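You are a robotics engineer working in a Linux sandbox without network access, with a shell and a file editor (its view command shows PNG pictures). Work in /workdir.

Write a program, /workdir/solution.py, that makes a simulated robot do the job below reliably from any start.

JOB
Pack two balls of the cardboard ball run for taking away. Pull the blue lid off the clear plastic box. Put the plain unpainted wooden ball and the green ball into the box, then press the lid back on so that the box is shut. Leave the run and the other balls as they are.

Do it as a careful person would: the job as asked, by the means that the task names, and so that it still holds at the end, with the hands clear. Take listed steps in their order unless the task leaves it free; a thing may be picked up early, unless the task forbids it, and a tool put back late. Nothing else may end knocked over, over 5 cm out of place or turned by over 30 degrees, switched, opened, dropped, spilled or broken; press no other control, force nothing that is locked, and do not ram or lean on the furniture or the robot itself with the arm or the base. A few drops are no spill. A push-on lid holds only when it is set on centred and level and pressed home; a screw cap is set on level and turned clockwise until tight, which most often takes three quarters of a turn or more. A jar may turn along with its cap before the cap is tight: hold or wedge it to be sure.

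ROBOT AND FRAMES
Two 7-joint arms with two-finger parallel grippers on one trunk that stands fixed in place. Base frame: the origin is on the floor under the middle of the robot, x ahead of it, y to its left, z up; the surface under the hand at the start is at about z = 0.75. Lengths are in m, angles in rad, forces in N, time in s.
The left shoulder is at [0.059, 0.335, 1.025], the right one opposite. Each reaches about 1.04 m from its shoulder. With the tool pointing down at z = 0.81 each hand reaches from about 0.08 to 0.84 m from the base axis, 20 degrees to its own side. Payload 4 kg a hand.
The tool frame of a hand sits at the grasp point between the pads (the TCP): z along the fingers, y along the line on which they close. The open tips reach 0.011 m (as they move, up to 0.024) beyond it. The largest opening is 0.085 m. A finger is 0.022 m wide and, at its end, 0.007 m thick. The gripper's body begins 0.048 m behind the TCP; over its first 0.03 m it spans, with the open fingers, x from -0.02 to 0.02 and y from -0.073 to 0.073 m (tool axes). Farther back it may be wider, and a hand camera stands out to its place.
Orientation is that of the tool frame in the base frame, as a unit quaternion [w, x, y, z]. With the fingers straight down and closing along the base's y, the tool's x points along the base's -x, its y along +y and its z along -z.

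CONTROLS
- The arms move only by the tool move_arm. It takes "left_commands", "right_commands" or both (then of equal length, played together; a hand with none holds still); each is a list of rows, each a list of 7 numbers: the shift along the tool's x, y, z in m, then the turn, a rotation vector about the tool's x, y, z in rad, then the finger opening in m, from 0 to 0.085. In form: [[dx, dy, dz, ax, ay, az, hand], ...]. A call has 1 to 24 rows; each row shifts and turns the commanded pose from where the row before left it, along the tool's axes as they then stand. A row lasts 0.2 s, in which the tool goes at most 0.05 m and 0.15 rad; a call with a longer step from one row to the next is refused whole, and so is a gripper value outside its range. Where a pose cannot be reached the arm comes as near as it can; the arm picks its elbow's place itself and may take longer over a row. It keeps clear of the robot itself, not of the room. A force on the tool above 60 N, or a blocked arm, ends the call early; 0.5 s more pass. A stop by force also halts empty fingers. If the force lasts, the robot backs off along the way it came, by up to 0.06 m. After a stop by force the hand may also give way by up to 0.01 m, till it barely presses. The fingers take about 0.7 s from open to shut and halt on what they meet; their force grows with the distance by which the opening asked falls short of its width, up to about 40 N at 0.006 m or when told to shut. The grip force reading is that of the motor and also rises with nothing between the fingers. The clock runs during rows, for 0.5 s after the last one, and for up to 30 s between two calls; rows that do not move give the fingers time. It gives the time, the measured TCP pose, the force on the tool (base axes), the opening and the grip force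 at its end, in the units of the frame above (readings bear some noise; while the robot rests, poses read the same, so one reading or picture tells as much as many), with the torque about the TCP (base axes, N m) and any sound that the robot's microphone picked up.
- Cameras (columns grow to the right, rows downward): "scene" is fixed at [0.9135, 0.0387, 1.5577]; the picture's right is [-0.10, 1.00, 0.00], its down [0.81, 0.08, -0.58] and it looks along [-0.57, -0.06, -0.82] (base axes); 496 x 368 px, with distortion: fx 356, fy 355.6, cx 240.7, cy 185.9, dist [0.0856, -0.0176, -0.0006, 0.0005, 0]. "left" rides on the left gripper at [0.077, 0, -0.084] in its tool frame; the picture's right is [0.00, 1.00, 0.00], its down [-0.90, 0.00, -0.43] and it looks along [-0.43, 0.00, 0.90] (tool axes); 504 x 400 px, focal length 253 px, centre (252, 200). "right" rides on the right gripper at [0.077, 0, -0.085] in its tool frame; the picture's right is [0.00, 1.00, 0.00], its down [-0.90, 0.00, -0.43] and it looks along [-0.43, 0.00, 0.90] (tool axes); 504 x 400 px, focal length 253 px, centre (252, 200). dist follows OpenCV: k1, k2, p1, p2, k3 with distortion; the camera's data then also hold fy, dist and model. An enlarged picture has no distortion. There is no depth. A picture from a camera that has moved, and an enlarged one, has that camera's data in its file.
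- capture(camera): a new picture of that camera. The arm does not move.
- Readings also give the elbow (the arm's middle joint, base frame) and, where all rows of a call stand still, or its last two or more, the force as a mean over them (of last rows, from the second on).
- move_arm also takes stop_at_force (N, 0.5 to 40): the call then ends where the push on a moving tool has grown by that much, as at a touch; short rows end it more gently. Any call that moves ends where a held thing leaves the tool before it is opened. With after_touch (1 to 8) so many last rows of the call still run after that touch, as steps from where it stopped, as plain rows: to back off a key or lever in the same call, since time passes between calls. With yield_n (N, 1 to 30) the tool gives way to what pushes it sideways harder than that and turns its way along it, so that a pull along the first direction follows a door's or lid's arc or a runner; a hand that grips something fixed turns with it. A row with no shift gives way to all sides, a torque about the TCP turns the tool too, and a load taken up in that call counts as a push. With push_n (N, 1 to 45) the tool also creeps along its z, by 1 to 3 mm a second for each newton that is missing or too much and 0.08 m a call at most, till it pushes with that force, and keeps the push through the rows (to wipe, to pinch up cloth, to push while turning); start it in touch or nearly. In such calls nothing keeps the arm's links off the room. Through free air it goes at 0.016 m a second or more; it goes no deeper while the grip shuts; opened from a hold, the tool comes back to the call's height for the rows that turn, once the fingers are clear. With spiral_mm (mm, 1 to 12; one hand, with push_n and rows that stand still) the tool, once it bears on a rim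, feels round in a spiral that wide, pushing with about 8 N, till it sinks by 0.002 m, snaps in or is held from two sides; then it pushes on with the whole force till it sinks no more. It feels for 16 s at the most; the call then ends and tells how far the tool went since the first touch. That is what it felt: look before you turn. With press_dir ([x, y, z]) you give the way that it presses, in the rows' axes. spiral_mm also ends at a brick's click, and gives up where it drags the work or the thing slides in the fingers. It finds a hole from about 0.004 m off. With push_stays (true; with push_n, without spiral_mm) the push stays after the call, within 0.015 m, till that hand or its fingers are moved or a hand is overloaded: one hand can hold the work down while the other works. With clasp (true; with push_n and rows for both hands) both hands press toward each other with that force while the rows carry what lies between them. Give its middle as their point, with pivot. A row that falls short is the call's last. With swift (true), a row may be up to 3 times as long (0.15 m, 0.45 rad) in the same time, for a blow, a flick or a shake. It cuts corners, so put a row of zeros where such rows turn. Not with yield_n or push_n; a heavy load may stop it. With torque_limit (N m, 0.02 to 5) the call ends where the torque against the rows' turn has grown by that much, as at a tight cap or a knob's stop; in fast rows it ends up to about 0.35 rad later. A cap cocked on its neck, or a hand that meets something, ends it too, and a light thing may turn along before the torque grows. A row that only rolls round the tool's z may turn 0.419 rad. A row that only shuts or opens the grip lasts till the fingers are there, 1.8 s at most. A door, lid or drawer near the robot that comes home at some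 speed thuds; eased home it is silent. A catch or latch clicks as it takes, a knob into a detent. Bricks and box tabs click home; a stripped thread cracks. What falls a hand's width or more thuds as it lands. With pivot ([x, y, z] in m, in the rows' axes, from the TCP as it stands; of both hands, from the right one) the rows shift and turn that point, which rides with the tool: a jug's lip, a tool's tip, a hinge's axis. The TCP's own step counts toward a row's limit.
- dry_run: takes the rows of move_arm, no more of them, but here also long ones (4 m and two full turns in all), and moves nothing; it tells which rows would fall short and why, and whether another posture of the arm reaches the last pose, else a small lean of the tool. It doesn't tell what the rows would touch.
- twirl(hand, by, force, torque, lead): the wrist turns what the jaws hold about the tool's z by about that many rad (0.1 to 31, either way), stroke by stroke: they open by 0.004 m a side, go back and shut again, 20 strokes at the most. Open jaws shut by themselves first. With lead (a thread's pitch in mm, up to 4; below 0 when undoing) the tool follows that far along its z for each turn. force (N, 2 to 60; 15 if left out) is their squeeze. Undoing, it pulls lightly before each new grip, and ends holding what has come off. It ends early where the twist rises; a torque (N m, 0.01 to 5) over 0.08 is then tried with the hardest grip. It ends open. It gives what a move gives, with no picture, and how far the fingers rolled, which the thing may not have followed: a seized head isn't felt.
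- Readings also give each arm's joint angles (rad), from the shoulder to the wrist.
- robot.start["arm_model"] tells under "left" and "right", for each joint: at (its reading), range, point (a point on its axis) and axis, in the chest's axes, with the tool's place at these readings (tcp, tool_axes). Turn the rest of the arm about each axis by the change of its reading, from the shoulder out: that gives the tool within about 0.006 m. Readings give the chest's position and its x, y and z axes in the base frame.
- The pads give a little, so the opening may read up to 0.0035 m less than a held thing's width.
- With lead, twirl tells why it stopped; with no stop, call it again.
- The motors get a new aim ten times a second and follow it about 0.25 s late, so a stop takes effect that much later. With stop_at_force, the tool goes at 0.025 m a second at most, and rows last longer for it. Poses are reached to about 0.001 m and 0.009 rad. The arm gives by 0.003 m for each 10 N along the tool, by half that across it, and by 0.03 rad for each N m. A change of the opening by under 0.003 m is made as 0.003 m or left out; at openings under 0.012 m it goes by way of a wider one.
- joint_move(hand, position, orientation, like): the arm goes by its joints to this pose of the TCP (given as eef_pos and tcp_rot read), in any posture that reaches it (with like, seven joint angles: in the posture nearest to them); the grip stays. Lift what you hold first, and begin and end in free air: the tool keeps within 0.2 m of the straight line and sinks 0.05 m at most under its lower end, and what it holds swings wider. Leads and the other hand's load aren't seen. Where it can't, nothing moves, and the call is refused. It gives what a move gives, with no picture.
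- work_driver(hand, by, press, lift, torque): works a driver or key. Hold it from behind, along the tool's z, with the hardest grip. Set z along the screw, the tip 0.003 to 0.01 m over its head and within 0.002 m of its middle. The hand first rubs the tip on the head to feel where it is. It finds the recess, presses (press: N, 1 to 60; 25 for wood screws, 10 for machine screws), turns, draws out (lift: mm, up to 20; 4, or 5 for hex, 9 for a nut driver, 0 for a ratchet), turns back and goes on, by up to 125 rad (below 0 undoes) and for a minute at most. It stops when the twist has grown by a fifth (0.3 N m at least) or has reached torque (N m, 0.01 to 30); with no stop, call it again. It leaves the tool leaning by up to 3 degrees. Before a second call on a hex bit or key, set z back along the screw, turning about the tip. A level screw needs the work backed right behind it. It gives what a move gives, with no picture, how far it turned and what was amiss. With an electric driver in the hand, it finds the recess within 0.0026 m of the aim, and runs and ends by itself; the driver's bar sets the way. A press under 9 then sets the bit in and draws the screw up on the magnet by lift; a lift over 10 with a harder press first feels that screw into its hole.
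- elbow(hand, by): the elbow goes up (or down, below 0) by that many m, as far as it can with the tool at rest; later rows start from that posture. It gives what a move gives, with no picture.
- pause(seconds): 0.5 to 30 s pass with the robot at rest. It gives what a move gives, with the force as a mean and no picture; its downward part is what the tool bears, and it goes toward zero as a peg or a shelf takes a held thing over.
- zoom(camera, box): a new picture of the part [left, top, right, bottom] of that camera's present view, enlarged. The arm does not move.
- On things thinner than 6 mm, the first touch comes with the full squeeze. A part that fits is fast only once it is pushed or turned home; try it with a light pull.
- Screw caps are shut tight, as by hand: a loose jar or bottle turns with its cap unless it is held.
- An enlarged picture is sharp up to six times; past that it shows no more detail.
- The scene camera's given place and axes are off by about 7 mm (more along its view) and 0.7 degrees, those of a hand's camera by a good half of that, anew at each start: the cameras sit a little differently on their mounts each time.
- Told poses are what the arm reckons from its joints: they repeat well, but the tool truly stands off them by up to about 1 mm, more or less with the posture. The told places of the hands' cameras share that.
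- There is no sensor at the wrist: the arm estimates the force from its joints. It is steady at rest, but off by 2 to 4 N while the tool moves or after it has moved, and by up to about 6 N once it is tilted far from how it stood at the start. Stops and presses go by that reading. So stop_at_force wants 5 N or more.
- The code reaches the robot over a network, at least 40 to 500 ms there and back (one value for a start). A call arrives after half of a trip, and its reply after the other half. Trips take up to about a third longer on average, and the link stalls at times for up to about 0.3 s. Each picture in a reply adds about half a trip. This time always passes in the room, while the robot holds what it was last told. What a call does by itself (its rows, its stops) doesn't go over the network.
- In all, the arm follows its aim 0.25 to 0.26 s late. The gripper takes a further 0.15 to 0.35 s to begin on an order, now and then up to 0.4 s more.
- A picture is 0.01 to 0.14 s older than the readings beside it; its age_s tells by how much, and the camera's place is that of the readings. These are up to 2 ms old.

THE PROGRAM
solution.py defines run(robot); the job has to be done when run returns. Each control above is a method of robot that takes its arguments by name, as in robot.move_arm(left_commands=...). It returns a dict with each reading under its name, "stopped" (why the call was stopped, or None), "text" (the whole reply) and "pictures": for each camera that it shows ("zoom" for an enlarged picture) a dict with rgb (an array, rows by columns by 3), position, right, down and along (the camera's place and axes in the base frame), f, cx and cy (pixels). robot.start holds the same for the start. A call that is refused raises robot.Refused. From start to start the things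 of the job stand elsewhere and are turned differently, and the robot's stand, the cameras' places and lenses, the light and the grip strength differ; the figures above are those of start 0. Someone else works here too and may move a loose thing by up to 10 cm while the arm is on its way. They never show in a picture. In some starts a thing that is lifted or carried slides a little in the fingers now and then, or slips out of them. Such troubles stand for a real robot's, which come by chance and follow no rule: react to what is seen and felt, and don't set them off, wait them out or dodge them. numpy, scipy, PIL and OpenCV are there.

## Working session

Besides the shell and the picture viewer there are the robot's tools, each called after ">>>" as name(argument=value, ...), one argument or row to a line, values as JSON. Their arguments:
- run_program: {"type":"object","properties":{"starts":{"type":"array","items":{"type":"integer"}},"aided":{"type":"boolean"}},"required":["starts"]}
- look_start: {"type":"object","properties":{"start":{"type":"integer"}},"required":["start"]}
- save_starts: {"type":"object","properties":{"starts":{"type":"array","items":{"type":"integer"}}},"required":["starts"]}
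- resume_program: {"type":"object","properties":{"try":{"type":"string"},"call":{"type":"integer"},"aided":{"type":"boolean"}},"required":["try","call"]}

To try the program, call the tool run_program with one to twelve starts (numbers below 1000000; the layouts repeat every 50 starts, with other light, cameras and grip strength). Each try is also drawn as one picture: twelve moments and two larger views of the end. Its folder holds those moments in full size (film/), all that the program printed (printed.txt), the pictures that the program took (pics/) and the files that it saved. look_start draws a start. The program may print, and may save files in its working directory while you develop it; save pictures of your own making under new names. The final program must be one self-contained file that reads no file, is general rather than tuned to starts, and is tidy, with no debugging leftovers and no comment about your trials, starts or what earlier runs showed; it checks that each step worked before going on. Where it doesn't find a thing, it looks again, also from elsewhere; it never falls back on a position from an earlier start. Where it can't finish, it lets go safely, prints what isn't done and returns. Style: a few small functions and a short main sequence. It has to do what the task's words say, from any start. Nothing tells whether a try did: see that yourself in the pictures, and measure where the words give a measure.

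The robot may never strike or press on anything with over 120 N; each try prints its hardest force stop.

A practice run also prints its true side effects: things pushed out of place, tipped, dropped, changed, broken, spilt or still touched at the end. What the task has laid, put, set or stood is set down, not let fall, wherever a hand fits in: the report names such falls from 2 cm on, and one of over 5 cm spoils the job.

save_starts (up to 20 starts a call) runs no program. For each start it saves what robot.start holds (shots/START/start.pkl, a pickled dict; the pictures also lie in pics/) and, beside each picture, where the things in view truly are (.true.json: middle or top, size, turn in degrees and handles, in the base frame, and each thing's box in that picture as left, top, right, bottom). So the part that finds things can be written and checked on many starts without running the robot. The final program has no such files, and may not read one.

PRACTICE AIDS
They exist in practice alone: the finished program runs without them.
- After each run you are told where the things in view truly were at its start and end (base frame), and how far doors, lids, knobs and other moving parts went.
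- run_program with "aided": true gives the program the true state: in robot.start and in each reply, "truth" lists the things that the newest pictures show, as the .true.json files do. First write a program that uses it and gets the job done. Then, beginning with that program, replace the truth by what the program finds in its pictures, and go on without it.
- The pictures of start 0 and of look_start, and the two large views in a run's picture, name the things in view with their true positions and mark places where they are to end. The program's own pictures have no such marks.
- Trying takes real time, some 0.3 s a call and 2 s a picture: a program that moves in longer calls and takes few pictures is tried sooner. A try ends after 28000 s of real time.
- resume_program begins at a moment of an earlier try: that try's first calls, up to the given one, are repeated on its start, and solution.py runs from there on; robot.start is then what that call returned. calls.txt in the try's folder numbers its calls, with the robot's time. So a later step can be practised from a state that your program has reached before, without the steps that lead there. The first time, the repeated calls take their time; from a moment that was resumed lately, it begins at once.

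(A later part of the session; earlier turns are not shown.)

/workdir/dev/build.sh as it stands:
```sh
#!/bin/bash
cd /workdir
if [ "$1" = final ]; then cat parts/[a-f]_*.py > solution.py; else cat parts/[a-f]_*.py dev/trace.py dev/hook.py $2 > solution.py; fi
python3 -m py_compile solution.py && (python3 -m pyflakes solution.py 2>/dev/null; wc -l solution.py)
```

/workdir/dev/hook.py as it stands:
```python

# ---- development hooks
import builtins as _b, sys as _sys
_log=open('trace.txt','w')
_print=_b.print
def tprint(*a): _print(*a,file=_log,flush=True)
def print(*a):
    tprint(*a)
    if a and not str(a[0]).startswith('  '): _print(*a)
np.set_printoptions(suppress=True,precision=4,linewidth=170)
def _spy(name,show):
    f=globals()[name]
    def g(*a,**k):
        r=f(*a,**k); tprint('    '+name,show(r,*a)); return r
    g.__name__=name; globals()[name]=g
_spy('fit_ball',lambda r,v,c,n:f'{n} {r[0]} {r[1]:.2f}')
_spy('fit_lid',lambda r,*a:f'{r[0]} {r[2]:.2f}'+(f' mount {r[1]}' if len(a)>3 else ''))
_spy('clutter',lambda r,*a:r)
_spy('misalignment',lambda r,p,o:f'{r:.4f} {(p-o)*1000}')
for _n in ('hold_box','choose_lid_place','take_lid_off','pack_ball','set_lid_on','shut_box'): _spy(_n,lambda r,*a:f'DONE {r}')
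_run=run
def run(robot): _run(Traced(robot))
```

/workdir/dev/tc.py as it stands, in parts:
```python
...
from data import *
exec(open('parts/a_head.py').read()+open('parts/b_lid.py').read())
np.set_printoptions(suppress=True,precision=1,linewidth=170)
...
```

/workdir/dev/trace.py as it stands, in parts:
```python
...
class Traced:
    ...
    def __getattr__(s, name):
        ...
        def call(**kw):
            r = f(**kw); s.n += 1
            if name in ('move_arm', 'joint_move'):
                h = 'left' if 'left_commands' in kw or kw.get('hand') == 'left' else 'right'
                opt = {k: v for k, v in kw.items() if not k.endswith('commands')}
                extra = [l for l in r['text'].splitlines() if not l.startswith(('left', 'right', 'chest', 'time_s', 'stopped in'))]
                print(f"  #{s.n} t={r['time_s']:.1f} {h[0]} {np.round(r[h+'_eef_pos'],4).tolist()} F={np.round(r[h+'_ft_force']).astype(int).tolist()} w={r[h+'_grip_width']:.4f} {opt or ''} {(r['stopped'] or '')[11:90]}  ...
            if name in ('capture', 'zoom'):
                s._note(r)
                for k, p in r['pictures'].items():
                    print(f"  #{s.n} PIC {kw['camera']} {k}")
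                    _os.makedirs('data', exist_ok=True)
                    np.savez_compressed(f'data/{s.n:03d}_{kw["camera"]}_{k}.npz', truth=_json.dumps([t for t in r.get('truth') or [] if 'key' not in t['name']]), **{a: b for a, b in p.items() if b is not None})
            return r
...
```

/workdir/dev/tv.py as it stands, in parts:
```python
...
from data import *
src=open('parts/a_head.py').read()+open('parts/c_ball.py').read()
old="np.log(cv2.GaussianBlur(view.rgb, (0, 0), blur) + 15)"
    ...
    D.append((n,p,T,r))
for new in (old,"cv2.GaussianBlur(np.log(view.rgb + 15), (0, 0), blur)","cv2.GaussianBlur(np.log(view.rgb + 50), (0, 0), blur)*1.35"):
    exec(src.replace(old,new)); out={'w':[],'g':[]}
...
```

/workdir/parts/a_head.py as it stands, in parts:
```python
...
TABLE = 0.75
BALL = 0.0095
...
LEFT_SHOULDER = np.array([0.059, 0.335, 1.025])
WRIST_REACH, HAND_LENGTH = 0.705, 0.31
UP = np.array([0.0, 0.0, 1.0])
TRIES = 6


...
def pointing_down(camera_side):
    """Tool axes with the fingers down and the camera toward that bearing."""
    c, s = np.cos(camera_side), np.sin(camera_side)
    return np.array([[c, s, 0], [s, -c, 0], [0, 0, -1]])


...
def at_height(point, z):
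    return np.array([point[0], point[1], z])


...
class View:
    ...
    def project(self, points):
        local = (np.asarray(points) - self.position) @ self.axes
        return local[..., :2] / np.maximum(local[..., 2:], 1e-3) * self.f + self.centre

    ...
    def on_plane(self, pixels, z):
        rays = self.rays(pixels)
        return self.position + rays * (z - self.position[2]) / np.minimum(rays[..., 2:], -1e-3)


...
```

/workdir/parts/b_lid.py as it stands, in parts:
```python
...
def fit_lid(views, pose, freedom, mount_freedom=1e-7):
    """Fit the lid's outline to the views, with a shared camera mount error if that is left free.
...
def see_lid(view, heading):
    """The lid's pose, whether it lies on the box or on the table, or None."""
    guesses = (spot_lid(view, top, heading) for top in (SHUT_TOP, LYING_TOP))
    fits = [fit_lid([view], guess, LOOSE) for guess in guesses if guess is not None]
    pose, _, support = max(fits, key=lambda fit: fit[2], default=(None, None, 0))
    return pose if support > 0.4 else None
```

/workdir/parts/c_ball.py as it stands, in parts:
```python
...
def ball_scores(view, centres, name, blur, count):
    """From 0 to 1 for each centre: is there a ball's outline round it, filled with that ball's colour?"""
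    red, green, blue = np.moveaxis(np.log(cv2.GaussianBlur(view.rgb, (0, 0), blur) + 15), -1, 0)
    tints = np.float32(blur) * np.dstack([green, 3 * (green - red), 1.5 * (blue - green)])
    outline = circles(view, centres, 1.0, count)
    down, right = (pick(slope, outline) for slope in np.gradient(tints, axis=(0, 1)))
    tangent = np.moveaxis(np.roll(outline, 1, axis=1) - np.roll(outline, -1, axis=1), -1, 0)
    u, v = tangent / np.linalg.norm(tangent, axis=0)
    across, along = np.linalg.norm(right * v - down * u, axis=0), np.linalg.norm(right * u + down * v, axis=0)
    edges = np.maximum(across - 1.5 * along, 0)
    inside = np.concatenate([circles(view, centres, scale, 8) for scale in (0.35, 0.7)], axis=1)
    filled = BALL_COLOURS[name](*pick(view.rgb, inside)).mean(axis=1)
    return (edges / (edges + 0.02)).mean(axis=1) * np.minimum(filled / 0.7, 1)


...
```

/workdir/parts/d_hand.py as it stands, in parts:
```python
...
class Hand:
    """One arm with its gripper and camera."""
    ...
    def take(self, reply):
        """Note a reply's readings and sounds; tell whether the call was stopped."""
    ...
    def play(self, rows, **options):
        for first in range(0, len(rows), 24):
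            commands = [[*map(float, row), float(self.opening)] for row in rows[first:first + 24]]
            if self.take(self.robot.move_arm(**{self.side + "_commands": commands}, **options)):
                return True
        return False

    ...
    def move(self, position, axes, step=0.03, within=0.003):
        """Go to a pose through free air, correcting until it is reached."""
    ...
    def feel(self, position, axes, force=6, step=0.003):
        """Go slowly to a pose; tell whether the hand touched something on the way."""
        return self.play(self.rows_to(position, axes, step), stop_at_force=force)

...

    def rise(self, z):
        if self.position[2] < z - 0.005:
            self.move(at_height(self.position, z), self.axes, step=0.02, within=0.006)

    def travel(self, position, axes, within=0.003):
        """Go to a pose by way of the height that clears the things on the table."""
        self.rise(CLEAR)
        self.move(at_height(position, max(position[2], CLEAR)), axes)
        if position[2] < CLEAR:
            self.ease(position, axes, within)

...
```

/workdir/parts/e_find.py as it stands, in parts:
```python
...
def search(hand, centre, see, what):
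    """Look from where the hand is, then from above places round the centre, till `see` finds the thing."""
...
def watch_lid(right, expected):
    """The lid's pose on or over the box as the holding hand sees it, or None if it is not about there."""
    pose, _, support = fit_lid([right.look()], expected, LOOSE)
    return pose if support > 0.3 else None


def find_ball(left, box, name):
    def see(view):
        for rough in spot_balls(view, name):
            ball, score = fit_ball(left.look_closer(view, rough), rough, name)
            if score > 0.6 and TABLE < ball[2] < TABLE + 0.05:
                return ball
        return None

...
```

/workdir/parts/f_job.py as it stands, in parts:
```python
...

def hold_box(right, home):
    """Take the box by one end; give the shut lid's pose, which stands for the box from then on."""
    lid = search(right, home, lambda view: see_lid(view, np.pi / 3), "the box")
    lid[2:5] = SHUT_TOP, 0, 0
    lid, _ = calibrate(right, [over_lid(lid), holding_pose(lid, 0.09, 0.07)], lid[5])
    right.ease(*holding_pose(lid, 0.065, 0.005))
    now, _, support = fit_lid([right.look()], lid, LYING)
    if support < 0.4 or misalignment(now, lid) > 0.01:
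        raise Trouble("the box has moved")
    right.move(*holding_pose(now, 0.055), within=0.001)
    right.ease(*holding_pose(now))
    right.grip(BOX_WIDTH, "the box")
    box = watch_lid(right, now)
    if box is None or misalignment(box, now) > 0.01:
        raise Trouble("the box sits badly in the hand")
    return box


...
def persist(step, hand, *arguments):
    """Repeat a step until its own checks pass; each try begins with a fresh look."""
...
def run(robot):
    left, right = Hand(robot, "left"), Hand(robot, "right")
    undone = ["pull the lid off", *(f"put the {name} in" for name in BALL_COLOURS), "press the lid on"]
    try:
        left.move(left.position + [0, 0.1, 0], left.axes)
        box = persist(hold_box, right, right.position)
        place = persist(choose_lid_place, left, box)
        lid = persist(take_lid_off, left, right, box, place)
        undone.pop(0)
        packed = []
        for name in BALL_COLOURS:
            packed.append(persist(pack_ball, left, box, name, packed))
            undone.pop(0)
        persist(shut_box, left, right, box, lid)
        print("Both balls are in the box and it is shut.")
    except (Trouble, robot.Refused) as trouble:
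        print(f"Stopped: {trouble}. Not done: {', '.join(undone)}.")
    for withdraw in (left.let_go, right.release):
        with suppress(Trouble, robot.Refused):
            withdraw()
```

>>> resume_program(
  try="017_start8",
  call=103,
  aided=true,
)

```text
start 8: the program ran to its end; ended at 202 s after 33 calls; force stops 0; side effects: stock box is still touched; stock box/cap is still touched; picture: runs/020_start8/film.png
truly, at the start (base frame, m): stock box middle [0.45, -0.15, 0.78], turned -90.0 degrees; wooden ball middle [0.724, -0.043, 0.778], turned -90.0 degrees; green ball middle [0.54, -0.133, 0.759], turned 178.0 degrees; lid middle [0.45, -0.15, 0.809], turned -90.0 degrees; left arrow key middle [0.661, 0.203, 0.854], slid to -0.0 (shut 0.0, open 0.002); space key middle [0.625, 0.254, 0.854], slid to -0.0 (shut 0.0, open 0.002); up arrow key middle [0.673, 0.186, 0.854], slid to -0.0 (shut 0.0, open 0.002); craft stick middle [0.495, -0.55, 0.751], turned -78.0 degrees; down arrow key middle [0.684, 0.169, 0.854], slid to -0.0 (shut 0.0, open 0.002); carrying handle middle [0.627, 0.192, 0.793], turned to 0.0 degrees (shut 0.0, open 90.0); right arrow key middle [0.696, 0.152, 0.854], slid to -0.0 (shut 0.0, open 0.002); alt key middle [0.589, 0.306, 0.854], slid to -0.0 (shut 0.0, open 0.002); fn key middle [0.577, 0.323, 0.854], slid to -0.0 (shut 0.0, open 0.002); M key middle [0.661, 0.242, 0.854], slid to -0.0 (shut 0.0, open 0.002); comma key middle [0.671, 0.228, 0.854], slid to -0.0 (shut 0.0, open 0.002); N key middle [0.652, 0.256, 0.854], slid to -0.0 (shut 0.0, open 0.002)
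truly, at the end (base frame, m): stock box middle [0.451, -0.149, 0.78], turned -90.0 degrees; wooden ball middle [0.452, -0.123, 0.763], turned -85.0 degrees; green ball middle [0.451, -0.163, 0.763], turned -147.0 degrees; lid middle [0.326, -0.061, 0.775], turned -90.0 degrees; carrying handle middle [0.627, 0.192, 0.793], turned to 0.0 degrees (shut 0.0, open 90.0); cardboard ball run middle [0.808, -0.271, 0.855], turned -90.0 degrees; space key middle [0.625, 0.254, 0.854], slid to -0.0 (shut 0.0, open 0.002); left arrow key middle [0.661, 0.203, 0.854], slid to -0.0 (shut 0.0, open 0.002); up arrow key middle [0.673, 0.186, 0.854], slid to -0.0 (shut 0.0, open 0.002); down arrow key middle [0.684, 0.169, 0.854], slid to -0.0 (shut 0.0, open 0.002); alt key middle [0.589, 0.306, 0.854], slid to -0.0 (shut 0.0, open 0.002); right arrow key middle [0.696, 0.152, 0.854], slid to -0.0 (shut 0.0, open 0.002); fn key middle [0.577, 0.323, 0.854], slid to -0.0 (shut 0.0, open 0.002); ctrl key middle [0.565, 0.34, 0.854], slid to -0.0 (shut 0.0, open 0.002); N key middle [0.652, 0.256, 0.854], slid to -0.0 (shut 0.0, open 0.002); M key middle [0.661, 0.242, 0.854], slid to -0.0 (shut 0.0, open 0.002)
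truly, parts that move: left arrow key slides from 0 (shut) to 2 (open) mm: -0 at the start, -0 to -0 on the way, -0 at the end; space key slides from 0 (shut) to 2 (open) mm: -0 at the start, -0 to -0 on the way, -0 at the end; up arrow key slides from 0 (shut) to 2 (open) mm: -0 at the start, -0 to -0 on the way, -0 at the end; down arrow key slides from 0 (shut) to 2 (open) mm: -0 at the start, -0 to -0 on the way, -0 at the end; carrying handle turns from 0 (shut) to 90 (open) degrees: 0 at the start, 0 to 0 on the way, 0 at the end; right arrow key slides from 0 (shut) to 2 (open) mm: -0 at the start, -0 to -0 on the way, -0 at the end; alt key slides from 0 (shut) to 2 (open) mm: -0 at the start, -0 to -0 on the way, -0 at the end; fn key slides from 0 (shut) to 2 (open) mm: -0 at the start, -0 to -0 on the way, -0 at the end
166.9 [ 0.3262 -0.0297  0.797 ] 0.012 44.0 [([0.326, -0.109, 0.768], 0)]
173.1 [ 0.3263 -0.0298  0.8041] 0.012 43.2 [([0.326, -0.109, 0.775], 0)]
178.0 [ 0.3264 -0.0298  0.8041] 0.012 43.8 [([0.326, -0.109, 0.775], 0)]
183.0 [ 0.3264 -0.0298  0.8041] 0.012 43.6 [([0.326, -0.109, 0.775], 0)]
185.4 [ 0.3262 -0.0239  0.8036] 0.012 43.9 [([0.326, -0.104, 0.775], 0)]
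187.9 [ 0.3257 -0.0173  0.8038] 0.012 43.9 [([0.325, -0.097, 0.775], 0)]
190.3 [ 0.3259 -0.0116  0.8039] 0.012 44.2 [([0.326, -0.091, 0.775], 0)]
192.7 [ 0.3262 -0.0051  0.8038] 0.012 43.8 [([0.326, -0.085, 0.775], 0)]
195.0 [0.3258 0.0005 0.8044] 0.012 43.6 [([0.326, -0.079, 0.776], 0)]
197.4 [0.326  0.0065 0.8042] 0.012 43.6 [([0.326, -0.073, 0.775], 0)]
199.7 [0.3257 0.0122 0.8037] 0.012 44.0 [([0.325, -0.067, 0.775], 0)]
202.1 [0.3258 0.0184 0.8037] 0.012 43.7 [([0.326, -0.061, 0.775], 0)]
```

```bash
cd /workdir; python3 - <<'E'
def sub(f,a,b):
    s=open(f).read(); assert s.count(a)==1,(f,a,s.count(a)); open(f,'w').write(s.replace(a,b))
sub('parts/c_ball.py',"np.log(cv2.GaussianBlur(view.rgb, (0, 0), blur) + 15)","cv2.GaussianBlur(np.log(view.rgb + 15), (0, 0), blur)")
sub('parts/e_find.py','''            if score > 0.6 and TABLE < ball[2] < TABLE + 0.05:
                return ball
''','''            if score > 0.72 and abs(ball[2] - rough[2]) < 0.035:
                return view.on_plane(view.project(ball), max(ball[2], TABLE + BALL))
''')
sub('parts/e_find.py',"support > 0.3 else","support > 0.2 else")
sub('parts/a_head.py',"TRIES = 6","TRIES = 8")
sub('parts/a_head.py',"WRIST_REACH, HAND_LENGTH = 0.705, 0.31\n","""WRIST_REACH, HAND_LENGTH = 0.705, 0.31
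HOME = {"left": np.array([0.43, 0.25, 1.1]), "right": np.array([0.43, -0.22, 1.1])}
EASY_POSTURE = [-0.2, 0.35, -0.8, 1.4, 0.25, 1.5, 2.5]  # leaves the wrist room for the turns of this job
""")
sub('parts/b_lid.py','''    return pose if support > 0.4 else None
''','''    if support < 0.4:
        return None
    if np.abs(pose[3:5]).max() < 0.06:
        pose = fit_lid([view], pose * [1, 1, 1, 0, 0, 1], LEVEL)[0]
    return pose
''')
sub('parts/b_lid.py','''LOOSE = ''','''LEVEL = np.array([0.01, 0.01, 0.01, 1e-7, 1e-7, 0.1])
LOOSE = ''')
sub('parts/d_hand.py','''    def rise(self, z):''','''    def go_home(self):
        """Go high above the table, into the easy posture where the joints find a way there."""
        try:
            self.take(self.robot.joint_move(hand=self.side, position=HOME[self.side].tolist(),
                                            orientation=[0, 0, 1, 0], like=EASY_POSTURE))
        except self.robot.Refused:
            self.travel(HOME[self.side], pointing_down(np.pi))

    def rise(self, z):''')
sub('parts/f_job.py','''        left.move(left.position + [0, 0.1, 0], left.axes)
        box = persist(hold_box, right, right.position)
''','''        left.go_home()
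        right.go_home()
        box = persist(hold_box, right)
''')
sub('parts/f_job.py','def hold_box(right, home):','def hold_box(right):')
sub('parts/f_job.py','search(right, home,','search(right, HOME["right"] * [1, 0, 1],')
s=open('dev/trace.py').read()
s=s.replace("""{extra or ''}")""","""{extra or ''}"+(f" J={np.round(r[h+'_joint angles'],2).tolist()}" if name=='joint_move' or np.abs(np.array(r[h+'_joint angles'])[[0,2,4,6]]).max()>2.95 else ''))""")
open('dev/trace.py','w').write(s)
E
dev/build.sh dev
cat > dev/sum.py <<'E'
import sys,glob,re,json,numpy as np
for d in sys.argv[1:]:
    t=open(d+'/trace.txt').read().splitlines()
    sc={'w':[],'g':[]}
    for l in t:
        m=re.match(r'\s+fit_ball (\w).* ([\d.]+)$',l)
        if m: sc[m[1]].append(m[2][1:])
    print(d,'W',*sc['w'],'G',*sc['g'])
    for l in t:
        if not l.startswith(' ') or ' J=' in l or 'fell short' in l or 'heard' in l: print('   ',re.sub(r"F=\[.*?\] |\{.*?\}",'',l.strip())[:150])
    mis=[l for l in t if 'misalignment' in l]
    if mis: print('   last',mis[-1].strip()[:100],'| n mis',len(mis))
E
```

```text
777 solution.py
```

>>> run_program(
  starts=[13,2,11,14,17],
  aided=true,
)

```text
start 13: the program ran to its end; ended at 251 s after 130 calls; force stops 0; side effects: none; picture: runs/021_start13/film.png
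truly, at the start (base frame, m): stock box middle [0.45, -0.15, 0.78], turned -90.0 degrees; wooden ball middle [0.724, -0.043, 0.778], turned -90.0 degrees; green ball middle [0.601, -0.159, 0.759], turned -118.0 degrees; lid middle [0.45, -0.15, 0.809], turned -90.0 degrees; space key middle [0.625, 0.254, 0.854], slid to -0.0 (shut 0.0, open 0.002); left arrow key middle [0.661, 0.203, 0.854], slid to -0.0 (shut 0.0, open 0.002); up arrow key middle [0.673, 0.186, 0.854], slid to -0.0 (shut 0.0, open 0.002); alt key middle [0.589, 0.306, 0.854], slid to -0.0 (shut 0.0, open 0.002); down arrow key middle [0.684, 0.169, 0.854], slid to -0.0 (shut 0.0, open 0.002); fn key middle [0.577, 0.323, 0.854], slid to -0.0 (shut 0.0, open 0.002); N key middle [0.652, 0.256, 0.854], slid to -0.0 (shut 0.0, open 0.002); M key middle [0.661, 0.242, 0.854], slid to -0.0 (shut 0.0, open 0.002); B key middle [0.642, 0.269, 0.854], slid to -0.0 (shut 0.0, open 0.002); comma key middle [0.671, 0.228, 0.854], slid to -0.0 (shut 0.0, open 0.002); right arrow key middle [0.696, 0.152, 0.854], slid to -0.0 (shut 0.0, open 0.002); V key middle [0.633, 0.283, 0.854], slid to -0.0 (shut 0.0, open 0.002)
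truly, at the end (base frame, m): stock box middle [0.45, -0.15, 0.78], turned -90.0 degrees; wooden ball middle [0.452, -0.123, 0.763], turned -89.0 degrees; green ball middle [0.45, -0.162, 0.763], turned -85.0 degrees; lid middle [0.45, -0.15, 0.811], turned -90.0 degrees; cardboard ball run middle [0.808, -0.27, 0.855], turned -90.0 degrees; right arrow key middle [0.696, 0.152, 0.854], slid to -0.0 (shut 0.0, open 0.002); down arrow key middle [0.684, 0.169, 0.854], slid to -0.0 (shut 0.0, open 0.002); carrying handle middle [0.627, 0.192, 0.793], turned to 0.0 degrees (shut 0.0, open 90.0); up arrow key middle [0.673, 0.186, 0.854], slid to -0.0 (shut 0.0, open 0.002); left arrow key middle [0.661, 0.203, 0.854], slid to -0.0 (shut 0.0, open 0.002); right shift key middle [0.708, 0.175, 0.854], slid to -0.0 (shut 0.0, open 0.002); slash key middle [0.69, 0.201, 0.854], slid to -0.0 (shut 0.0, open 0.002); full stop key middle [0.68, 0.215, 0.854], slid to -0.0 (shut 0.0, open 0.002); enter key middle [0.729, 0.185, 0.854], slid to -0.0 (shut 0.0, open 0.002); comma key middle [0.671, 0.228, 0.854], slid to -0.0 (shut 0.0, open 0.002); space key middle [0.625, 0.254, 0.854], slid to -0.0 (shut 0.0, open 0.002)
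truly, parts that move: space key slides from 0 (shut) to 2 (open) mm: -0 at the start, -0 to -0 on the way, -0 at the end; left arrow key slides from 0 (shut) to 2 (open) mm: -0 at the start, -0 to -0 on the way, -0 at the end; up arrow key slides from 0 (shut) to 2 (open) mm: -0 at the start, -0 to -0 on the way, -0 at the end; alt key slides from 0 (shut) to 2 (open) mm: -0 at the start, -0 to -0 on the way, -0 at the end; down arrow key slides from 0 (shut) to 2 (open) mm: -0 at the start, -0 to -0 on the way, -0 at the end; fn key slides from 0 (shut) to 2 (open) mm: -0 at the start, -0 to -0 on the way, -0 at the end; N key slides from 0 (shut) to 2 (open) mm: -0 at the start, -0 to -0 on the way, -0 at the end; M key slides from 0 (shut) to 2 (open) mm: -0 at the start, -0 to -0 on the way, -0 at the end
Both balls are in the box and it is shut.

start 2: the program ran to its end; ended at 213 s after 146 calls; force stops 0; side effects: none; picture: runs/021_start2/film.png
truly, at the start (base frame, m): stock box middle [0.45, -0.1, 0.78], turned -90.0 degrees; wooden ball middle [0.724, 0.007, 0.778], turned -90.0 degrees; green ball middle [0.48, 0.244, 0.759], turned 170.0 degrees; lid middle [0.45, -0.1, 0.809], turned -90.0 degrees; space key middle [0.625, 0.304, 0.854], slid to -0.0 (shut 0.0, open 0.002); alt key middle [0.589, 0.356, 0.854], slid to -0.0 (shut 0.0, open 0.002); fn key middle [0.577, 0.373, 0.854], slid to -0.0 (shut 0.0, open 0.002); ctrl key middle [0.565, 0.39, 0.854], slid to -0.0 (shut 0.0, open 0.002); left arrow key middle [0.661, 0.253, 0.854], slid to -0.0 (shut 0.0, open 0.002); V key middle [0.633, 0.333, 0.854], slid to -0.0 (shut 0.0, open 0.002); C key middle [0.623, 0.346, 0.854], slid to -0.0 (shut 0.0, open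 0.002); B key middle [0.642, 0.319, 0.854], slid to -0.0 (shut 0.0, open 0.002); up arrow key middle [0.673, 0.236, 0.854], slid to -0.0 (shut 0.0, open 0.002); X key middle [0.613, 0.36, 0.854], slid to -0.0 (shut 0.0, open 0.002); N key middle [0.652, 0.306, 0.854], slid to -0.0 (shut 0.0, open 0.002); Z key middle [0.604, 0.374, 0.854], slid to -0.0 (shut 0.0, open 0.002)
truly, at the end (base frame, m): stock box middle [0.45, -0.1, 0.78], turned -90.0 degrees; wooden ball middle [0.452, -0.071, 0.763], turned -91.0 degrees; green ball middle [0.45, -0.111, 0.763], turned 172.0 degrees; lid middle [0.45, -0.1, 0.809], turned -90.0 degrees; craft stick middle [0.495, -0.5, 0.751], turned -78.0 degrees; cardboard ball run middle [0.808, -0.22, 0.855], turned -90.0 degrees; right arrow key middle [0.696, 0.202, 0.854], slid to -0.0 (shut 0.0, open 0.002); down arrow key middle [0.685, 0.219, 0.854], slid to -0.0 (shut 0.0, open 0.002); carrying handle middle [0.627, 0.242, 0.793], turned to 0.0 degrees (shut 0.0, open 90.0); up arrow key middle [0.673, 0.236, 0.854], slid to -0.0 (shut 0.0, open 0.002); left arrow key middle [0.661, 0.253, 0.854], slid to -0.0 (shut 0.0, open 0.002); blue ball middle [0.558, -0.595, 0.769], turned 90.0 degrees; right shift key middle [0.708, 0.225, 0.854], slid to -0.0 (shut 0.0, open 0.002); ball dish middle [0.545, -0.6, 0.768], turned -90.0 degrees; yellow ball middle [0.532, -0.606, 0.769], turned -90.0 degrees; slash key middle [0.69, 0.251, 0.854], slid to -0.0 (shut 0.0, open 0.002)
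truly, parts that move: space key slides from 0 (shut) to 2 (open) mm: -0 at the start, -0 to -0 on the way, -0 at the end; alt key slides from 0 (shut) to 2 (open) mm: -0 at the start, -0 to -0 on the way, -0 at the end; fn key slides from 0 (shut) to 2 (open) mm: -0 at the start, -0 to -0 on the way, -0 at the end; ctrl key slides from 0 (shut) to 2 (open) mm: -0 at the start, -0 to -0 on the way, -0 at the end; left arrow key slides from 0 (shut) to 2 (open) mm: -0 at the start, -0 to -0 on the way, -0 at the end; V key slides from 0 (shut) to 2 (open) mm: -0 at the start, -0 to -0 on the way, -0 at the end; C key slides from 0 (shut) to 2 (open) mm: -0 at the start, -0 to -0 on the way, -0 at the end; B key slides from 0 (shut) to 2 (open) mm: -0 at the start, -0 to -0 on the way, -0 at the end
Both balls are in the box and it is shut.

start 11: the program ran to its end; ended at 248 s after 141 calls; force stops 0; side effects: none; picture: runs/021_start11/film.png
truly, at the start (base frame, m): stock box middle [0.45, -0.15, 0.78], turned -90.0 degrees; wooden ball middle [0.724, -0.043, 0.778], turned -90.0 degrees; green ball middle [0.464, 0.065, 0.759], turned 41.0 degrees; space key middle [0.625, 0.254, 0.854], slid to -0.0 (shut 0.0, open 0.002); left arrow key middle [0.661, 0.203, 0.854], slid to -0.0 (shut 0.0, open 0.002); up arrow key middle [0.673, 0.186, 0.854], slid to -0.0 (shut 0.0, open 0.002); alt key middle [0.589, 0.306, 0.854], slid to -0.0 (shut 0.0, open 0.002); down arrow key middle [0.684, 0.169, 0.854], slid to -0.0 (shut 0.0, open 0.002); fn key middle [0.577, 0.323, 0.854], slid to -0.0 (shut 0.0, open 0.002); N key middle [0.652, 0.256, 0.854], slid to -0.0 (shut 0.0, open 0.002); M key middle [0.661, 0.242, 0.854], slid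 to -0.0 (shut 0.0, open 0.002); B key middle [0.642, 0.269, 0.854], slid to -0.0 (shut 0.0, open 0.002); right arrow key middle [0.696, 0.152, 0.854], slid to -0.0 (shut 0.0, open 0.002); comma key middle [0.671, 0.228, 0.854], slid to -0.0 (shut 0.0, open 0.002); V key middle [0.633, 0.283, 0.854], slid to -0.0 (shut 0.0, open 0.002); carrying handle middle [0.627, 0.192, 0.793], turned to 0.0 degrees (shut 0.0, open 90.0)
truly, at the end (base frame, m): stock box middle [0.451, -0.15, 0.78], turned -90.0 degrees; wooden ball middle [0.451, -0.122, 0.763], turned -90.0 degrees; green ball middle [0.45, -0.161, 0.763], turned 65.0 degrees; lid middle [0.451, -0.15, 0.809], turned -90.0 degrees; cardboard ball run middle [0.807, -0.27, 0.855], turned -90.0 degrees; right arrow key middle [0.696, 0.152, 0.854], slid to -0.0 (shut 0.0, open 0.002); down arrow key middle [0.684, 0.169, 0.854], slid to -0.0 (shut 0.0, open 0.002); carrying handle middle [0.627, 0.192, 0.793], turned to 0.0 degrees (shut 0.0, open 90.0); up arrow key middle [0.673, 0.186, 0.854], slid to -0.0 (shut 0.0, open 0.002); left arrow key middle [0.661, 0.203, 0.854], slid to -0.0 (shut 0.0, open 0.002); right shift key middle [0.708, 0.175, 0.854], slid to -0.0 (shut 0.0, open 0.002); slash key middle [0.69, 0.201, 0.854], slid to -0.0 (shut 0.0, open 0.002); full stop key middle [0.68, 0.215, 0.854], slid to -0.0 (shut 0.0, open 0.002); enter key middle [0.729, 0.185, 0.854], slid to -0.0 (shut 0.0, open 0.002); comma key middle [0.671, 0.228, 0.854], slid to -0.0 (shut 0.0, open 0.002); space key middle [0.625, 0.254, 0.854], slid to -0.0 (shut 0.0, open 0.002)
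truly, parts that move: space key slides from 0 (shut) to 2 (open) mm: -0 at the start, -0 to -0 on the way, -0 at the end; left arrow key slides from 0 (shut) to 2 (open) mm: -0 at the start, -0 to -0 on the way, -0 at the end; up arrow key slides from 0 (shut) to 2 (open) mm: -0 at the start, -0 to -0 on the way, -0 at the end; alt key slides from 0 (shut) to 2 (open) mm: -0 at the start, -0 to -0 on the way, -0 at the end; down arrow key slides from 0 (shut) to 2 (open) mm: -0 at the start, -0 to -0 on the way, -0 at the end; fn key slides from 0 (shut) to 2 (open) mm: -0 at the start, -0 to -0 on the way, -0 at the end; N key slides from 0 (shut) to 2 (open) mm: -0 at the start, -0 to -0 on the way, -0 at the end; M key slides from 0 (shut) to 2 (open) mm: -0 at the start, -0 to -0 on the way, -0 at the end
Both balls are in the box and it is shut.

start 14: the program ran to its end; ended at 193 s after 132 calls; force stops 0; side effects: none; picture: runs/021_start14/film.png
truly, at the start (base frame, m): stock box middle [0.45, -0.05, 0.78], turned -90.0 degrees; wooden ball middle [0.724, 0.057, 0.778], turned -90.0 degrees; green ball middle [0.638, -0.01, 0.759], turned -114.0 degrees; lid middle [0.45, -0.05, 0.809], turned -90.0 degrees; cardboard ball run middle [0.807, -0.169, 0.855], turned -90.0 degrees; craft stick middle [0.495, -0.45, 0.751], turned -78.0 degrees; up arrow key middle [0.673, 0.286, 0.854], slid to -0.0 (shut 0.0, open 0.002); left arrow key middle [0.661, 0.303, 0.854], slid to -0.0 (shut 0.0, open 0.002); down arrow key middle [0.685, 0.269, 0.854], slid to -0.0 (shut 0.0, open 0.002); right arrow key middle [0.696, 0.252, 0.854], slid to -0.0 (shut 0.0, open 0.002); space key middle [0.625, 0.354, 0.854], slid to -0.0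 (shut 0.0, open 0.002); slash key middle [0.69, 0.301, 0.854], slid to -0.0 (shut 0.0, open 0.002); full stop key middle [0.68, 0.315, 0.854], slid to -0.0 (shut 0.0, open 0.002); comma key middle [0.671, 0.328, 0.854], slid to -0.0 (shut 0.0, open 0.002); right shift key middle [0.708, 0.275, 0.854], slid to -0.0 (shut 0.0, open 0.002); M key middle [0.661, 0.342, 0.854], slid to -0.0 (shut 0.0, open 0.002)
truly, at the end (base frame, m): stock box middle [0.449, -0.049, 0.78], turned -90.0 degrees; wooden ball middle [0.451, -0.022, 0.763], turned -86.0 degrees; green ball middle [0.448, -0.062, 0.763], turned -95.0 degrees; lid middle [0.449, -0.049, 0.809], turned -90.0 degrees; craft stick middle [0.495, -0.45, 0.751], turned -78.0 degrees; cardboard ball run middle [0.807, -0.17, 0.855], turned -90.0 degrees; right arrow key middle [0.696, 0.252, 0.854], slid to -0.0 (shut 0.0, open 0.002); down arrow key middle [0.685, 0.269, 0.854], slid to -0.0 (shut 0.0, open 0.002); carrying handle middle [0.627, 0.292, 0.793], turned to 0.0 degrees (shut 0.0, open 90.0); up arrow key middle [0.673, 0.286, 0.854], slid to -0.0 (shut 0.0, open 0.002); left arrow key middle [0.661, 0.303, 0.854], slid to -0.0 (shut 0.0, open 0.002); blue ball middle [0.558, -0.545, 0.769], turned 90.0 degrees; right shift key middle [0.708, 0.275, 0.854], slid to -0.0 (shut 0.0, open 0.002); ball dish middle [0.545, -0.55, 0.768], turned -90.0 degrees; yellow ball middle [0.532, -0.556, 0.769], turned -90.0 degrees; slash key middle [0.69, 0.301, 0.854], slid to -0.0 (shut 0.0, open 0.002)
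truly, parts that move: up arrow key slides from 0 (shut) to 2 (open) mm: -0 at the start, -0 to -0 on the way, -0 at the end; left arrow key slides from 0 (shut) to 2 (open) mm: -0 at the start, -0 to -0 on the way, -0 at the end; down arrow key slides from 0 (shut) to 2 (open) mm: -0 at the start, -0 to -0 on the way, -0 at the end; right arrow key slides from 0 (shut) to 2 (open) mm: -0 at the start, -0 to -0 on the way, -0 at the end; space key slides from 0 (shut) to 2 (open) mm: -0 at the start, -0 to -0 on the way, -0 at the end; slash key slides from 0 (shut) to 2 (open) mm: -0 at the start, -0 to -0 on the way, -0 at the end; full stop key slides from 0 (shut) to 2 (open) mm: -0 at the start, -0 to -0 on the way, -0 at the end; comma key slides from 0 (shut) to 2 (open) mm: -0 at the start, -0 to -0 on the way, -0 at the end
Both balls are in the box and it is shut.

start 17: the program ran to its end; ended at 208 s after 131 calls; force stops 0; side effects: none; picture: runs/021_start17/film.png
truly, at the start (base frame, m): stock box middle [0.45, -0.1, 0.78], turned -90.0 degrees; wooden ball middle [0.724, 0.008, 0.778], turned -90.0 degrees; green ball middle [0.586, -0.046, 0.759], turned -123.0 degrees; lid middle [0.45, -0.1, 0.809], turned -90.0 degrees; up arrow key middle [0.673, 0.236, 0.854], slid to -0.0 (shut 0.0, open 0.002); left arrow key middle [0.661, 0.253, 0.854], slid to -0.0 (shut 0.0, open 0.002); down arrow key middle [0.684, 0.219, 0.854], slid to -0.0 (shut 0.0, open 0.002); right arrow key middle [0.696, 0.202, 0.854], slid to -0.0 (shut 0.0, open 0.002); space key middle [0.625, 0.305, 0.854], slid to -0.0 (shut 0.0, open 0.002); slash key middle [0.69, 0.251, 0.854], slid to -0.0 (shut 0.0, open 0.002); full stop key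 middle [0.68, 0.265, 0.854], slid to -0.0 (shut 0.0, open 0.002); comma key middle [0.671, 0.278, 0.854], slid to -0.0 (shut 0.0, open 0.002); right shift key middle [0.708, 0.225, 0.854], slid to -0.0 (shut 0.0, open 0.002); M key middle [0.661, 0.292, 0.854], slid to -0.0 (shut 0.0, open 0.002); N key middle [0.652, 0.306, 0.854], slid to -0.0 (shut 0.0, open 0.002); carrying handle middle [0.627, 0.242, 0.793], turned to 0.0 degrees (shut 0.0, open 90.0)
truly, at the end (base frame, m): stock box middle [0.451, -0.099, 0.78], turned -90.0 degrees; wooden ball middle [0.453, -0.071, 0.763], turned -86.0 degrees; green ball middle [0.452, -0.111, 0.763], turned -97.0 degrees; lid middle [0.451, -0.099, 0.809], turned -90.0 degrees; cardboard ball run middle [0.808, -0.219, 0.855], turned -90.0 degrees; right arrow key middle [0.696, 0.202, 0.854], slid to -0.0 (shut 0.0, open 0.002); down arrow key middle [0.684, 0.219, 0.854], slid to -0.0 (shut 0.0, open 0.002); carrying handle middle [0.627, 0.242, 0.793], turned to 0.0 degrees (shut 0.0, open 90.0); up arrow key middle [0.673, 0.236, 0.854], slid to -0.0 (shut 0.0, open 0.002); left arrow key middle [0.661, 0.253, 0.854], slid to -0.0 (shut 0.0, open 0.002); right shift key middle [0.708, 0.225, 0.854], slid to -0.0 (shut 0.0, open 0.002); slash key middle [0.69, 0.251, 0.854], slid to -0.0 (shut 0.0, open 0.002); full stop key middle [0.68, 0.265, 0.854], slid to -0.0 (shut 0.0, open 0.002); enter key middle [0.729, 0.235, 0.854], slid to -0.0 (shut 0.0, open 0.002); comma key middle [0.671, 0.278, 0.854], slid to -0.0 (shut 0.0, open 0.002); space key middle [0.625, 0.305, 0.854], slid to -0.0 (shut 0.0, open 0.002)
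truly, parts that move: up arrow key slides from 0 (shut) to 2 (open) mm: -0 at the start, -0 to -0 on the way, -0 at the end; left arrow key slides from 0 (shut) to 2 (open) mm: -0 at the start, -0 to -0 on the way, -0 at the end; down arrow key slides from 0 (shut) to 2 (open) mm: -0 at the start, -0 to -0 on the way, -0 at the end; right arrow key slides from 0 (shut) to 2 (open) mm: -0 at the start, -0 to -0 on the way, -0 at the end; space key slides from 0 (shut) to 2 (open) mm: -0 at the start, -0 to -0 on the way, -0 at the end; slash key slides from 0 (shut) to 2 (open) mm: -0 at the start, -0 to -0 on the way, -0 at the end; full stop key slides from 0 (shut) to 2 (open) mm: -0 at the start, -0 to -0 on the way, -0 at the end; comma key slides from 0 (shut) to 2 (open) mm: -0 at the start, -0 to -0 on the way, -0 at the end
Both balls are in the box and it is shut.
```

```bash
cd /workdir; python3 dev/sum.py runs/021_*; sed -n '/pack_ball DONE.*-0.16/,$p' runs/021_start13/trace.txt | grep -v 'fit_lid\|PIC' | cut -c1-150 | tail -32
```

```text
runs/021_start11 W .86 .92 .92 G .97 .97 .96
    #1 t=2.2 l [0.43, 0.2506, 1.1005] w=0.0853    J=[-0.42, 0.23, -0.81, 1.49, 0.17, 1.48, 2.76]
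    #2 t=18.4 r [0.43, -0.2196, 1.0998] w=0.0853    J=[-0.33, 0.26, -0.8, 1.47, 0.18, 1.49, 2.66]
    #37 t=79.5 l [0.4078, -0.1468, 0.8629] w=0.0120   ['heard: pop']
    #134 t=238.3 l [0.4513, -0.1469, 0.8374] w=0.0000   ['heard: snap']
    Both balls are in the box and it is shut.
   last misalignment 0.0003 [ 0.3252 -0.3242  0.0477 -0.8237  0.1511  2.1154] | n mis 10
runs/021_start13 W .88 .88 .83 G .73 .97 .97
    #1 t=2.4 l [0.4294, 0.2503, 1.0998] w=0.0851    J=[-0.42, 0.23, -0.81, 1.5, 0.17, 1.48, 2.75]
    #2 t=18.6 r [0.4299, -0.2202, 1.1001] w=0.0851    J=[-0.32, 0.26, -0.79, 1.47, 0.18, 1.49, 2.66]
    #35 t=81.1 l [0.4068, -0.1463, 0.863] w=0.0120   ['heard: pop']
    #122 t=237.7 l [0.4504, -0.1461, 0.8386] w=0.0000  row 9 (left hand): the force on the tool changed by as much as was asked; the c ['heard: snap']
    Both balls are in the box and it is shut.
   last misalignment 0.0005 [-0.1664 -0.0244  1.2355  0.6087  0.2741 -5.7537] | n mis 9
runs/021_start14 W .84 .87 .94 G .97 .97 .96
    #1 t=2.1 l [0.4302, 0.2504, 1.1001] w=0.0852    J=[-0.42, 0.23, -0.8, 1.5, 0.17, 1.48, 2.76]
    #2 t=3.6 r [0.4297, -0.2199, 1.1003] w=0.0852    J=[-0.34, 0.26, -0.83, 1.47, 0.19, 1.49, 2.66]
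    #33 t=52.7 l [0.4074, -0.0464, 0.8632] w=0.0120   ['heard: pop']
    #125 t=184.9 l [0.45, -0.0474, 0.8372] w=0.0000   ['heard: snap']
    Both balls are in the box and it is shut.
   last misalignment 0.0004 [ 0.051   0.1666 -0.0651 -0.1826  0.2233  4.2193] | n mis 10
runs/021_start17 W .86 .89 .86 G .95 .97 .96
    #1 t=2.6 l [0.4299, 0.2502, 1.1004] w=0.0851    J=[-0.42, 0.24, -0.81, 1.49, 0.17, 1.49, 2.76]
    #2 t=9.5 r [0.4298, -0.2198, 1.1] w=0.0851    J=[-0.33, 0.26, -0.81, 1.47, 0.19, 1.49, 2.66]
    #33 t=61.5 l [0.4074, -0.0966, 0.8633] w=0.0119   ['heard: pop']
    #124 t=198.9 l [0.4519, -0.0965, 0.8375] w=0.0000   ['heard: snap']
    Both balls are in the box and it is shut.
   last misalignment 0.0002 [ 0.095   0.2155 -0.0489  0.0614  0.0979  0.9017] | n mis 9
runs/021_start2 W .85 .89 .91 G .81 .97 .97 .96
    #1 t=1.8 l [0.4299, 0.25, 1.0999] w=0.0853    J=[-0.43, 0.24, -0.81, 1.49, 0.17, 1.48, 2.76]
    #2 t=3.7 r [0.43, -0.2196, 1.1004] w=0.0853    J=[-0.33, 0.26, -0.82, 1.47, 0.2, 1.5, 2.65]
    #34 t=54.7 l [0.4064, -0.0971, 0.8627] w=0.0120   ['heard: pop']
    #139 t=204.4 l [0.4501, -0.0973, 0.8363] w=0.0000   ['heard: snap']
    Both balls are in the box and it is shut.
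   last misalignment 0.0001 [ 0.0204  0.0645  0.0227 -0.2814  0.2714  1.2317] | n mis 11
  #101 t=201.5 l [0.3269, -0.0315, 0.7969] F=[1, 0, 8] w=0.0120   
  #102 t=205.8 l [0.3255, -0.031, 0.8759] F=[-2, 0, 1] w=0.0120 {'stop_at_force': 10}  
  #103 t=208.3 l [0.4514, -0.0509, 0.877] F=[-2, 0, 0] w=0.0120   
  #104 t=210.2 l [0.4516, -0.0608, 0.8633] F=[0, 1, 2] w=0.0120 {'stop_at_force': 10}  
      TRUE lid [0.451, -0.14, 0.832] -90.0 2
    misalignment 0.0098 [  1.0646   9.7569  22.4412   2.7207 -33.4764   1.2525]
  #107 t=214.2 l [0.4507, -0.0696, 0.8637] F=[0, 0, 2] w=0.0120 {'stop_at_force': 6}  
      TRUE lid [0.45, -0.15, 0.835] -90.0 0
    misalignment 0.0004 [ 0.269   0.0347 25.0505 -0.2644 -4.5842  2.3629]
  #110 t=218.4 l [0.4502, -0.0694, 0.8524] F=[1, 0, 2] w=0.0120 {'stop_at_force': 6}  
      TRUE lid [0.45, -0.149, 0.824] -90.0 0
    misalignment 0.0006 [ 0.2266  0.616  14.1233 -0.1955 -4.2384  0.6615]
  #113 t=222.6 l [0.4506, -0.0699, 0.8412] F=[1, -1, 2] w=0.0120 {'stop_at_force': 6}  
      TRUE lid [0.45, -0.15, 0.813] -90.0 0
    misalignment 0.0004 [ 0.325  -0.2427  3.3316  4.9332  2.0097  0.6947]
  #116 t=226.4 l [0.4506, -0.0699, 0.8413] F=[1, -1, 2] w=0.0280   
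  #117 t=228.3 l [0.4505, -0.0669, 0.912] F=[-1, -1, 0] w=0.0280   
    set_lid_on DONE None
      TRUE lid [0.45, -0.15, 0.811] -90.0 0
    misalignment 0.0006 [-0.1028 -0.1707  1.211   0.17    0.3654 -6.8561]
  #120 t=232.0 l [0.4506, -0.1464, 0.8987] F=[0, 0, 0] w=0.0000   
  #121 t=234.9 l [0.4506, -0.1466, 0.8487] F=[0, 0, 2] w=0.0000 {'stop_at_force': 10}  
  #122 t=237.7 l [0.4504, -0.1461, 0.8386] F=[0, 1, 2] w=0.0000 {'stop_at_force': 6} row 9 (left hand): the force on the tool changed by as much as wa
  #123 t=240.6 l [0.4505, -0.1466, 0.8381] F=[-4, 8, 25] w=0.0000 {'push_n': 25}  
  #124 t=242.3 l [0.4501, -0.1464, 0.8844] F=[-1, 1, 1] w=0.0000   
  #125 t=243.4 l [0.4509, -0.1468, 0.8998] F=[-1, -1, 2] w=0.0000   
    misalignment 0.0005 [-0.1664 -0.0244  1.2355  0.6087  0.2741 -5.7537]
    shut_box DONE None
Both balls are in the box and it is shut.
  #128 t=247.1 r [0.4498, -0.2023, 0.7728] F=[-1, 1, 2] w=0.0851   
  #129 t=249.0 r [0.4495, -0.2677, 0.7964] F=[-1, 3, 0] w=0.0851   
  #130 t=251.1 r [0.4491, -0.2681, 0.8995] F=[-1, 2, -1] w=0.0851   
```

View /workdir/runs/021_start13/film.png

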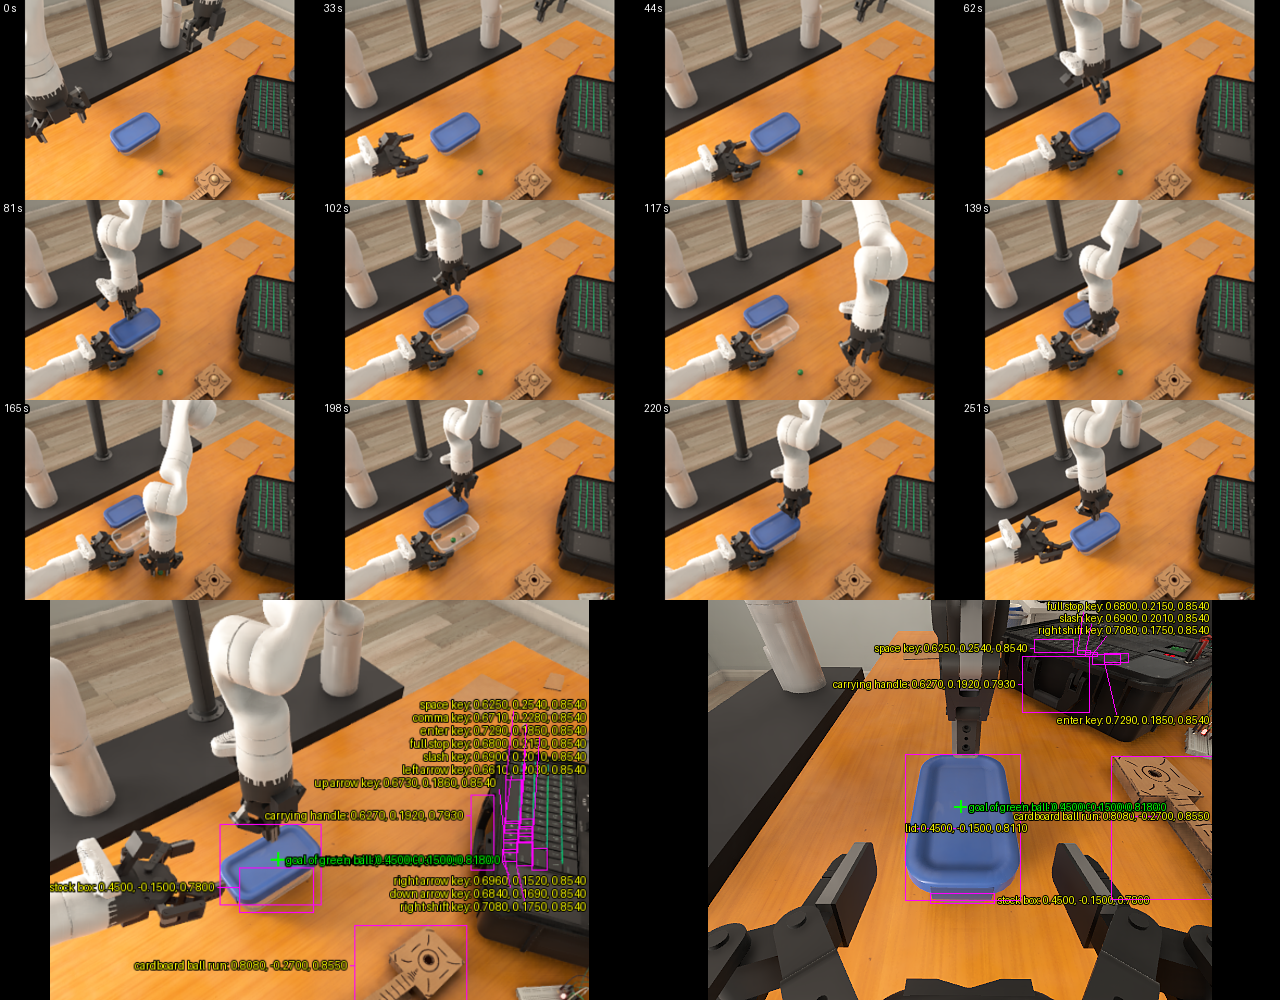

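```bash
cd /workdir; cat > dev/e12.py <<'E'

def run(robot):
    robot=Traced(robot)
    left=Hand(robot,'left'); left.opening=0
    def show():
        t=[t for t in robot.capture(camera='right')['truth'] if t['name']=='lid']
        _print(np.round(left.position,4),left.sounds,[(q['centre'],q['tilt']) for q in t])
    R=left.axes
    left.move(at_height(left.position,0.843),R); show()
    left.feel(at_height(left.position,0.832),R,force=5,step=0.0008); show()
    left.play([np.zeros(6)]*10,push_n=25); show()
    left.rise(0.87); show()
E
dev/build.sh dev dev/e12.py
```

```text
789 solution.py
```

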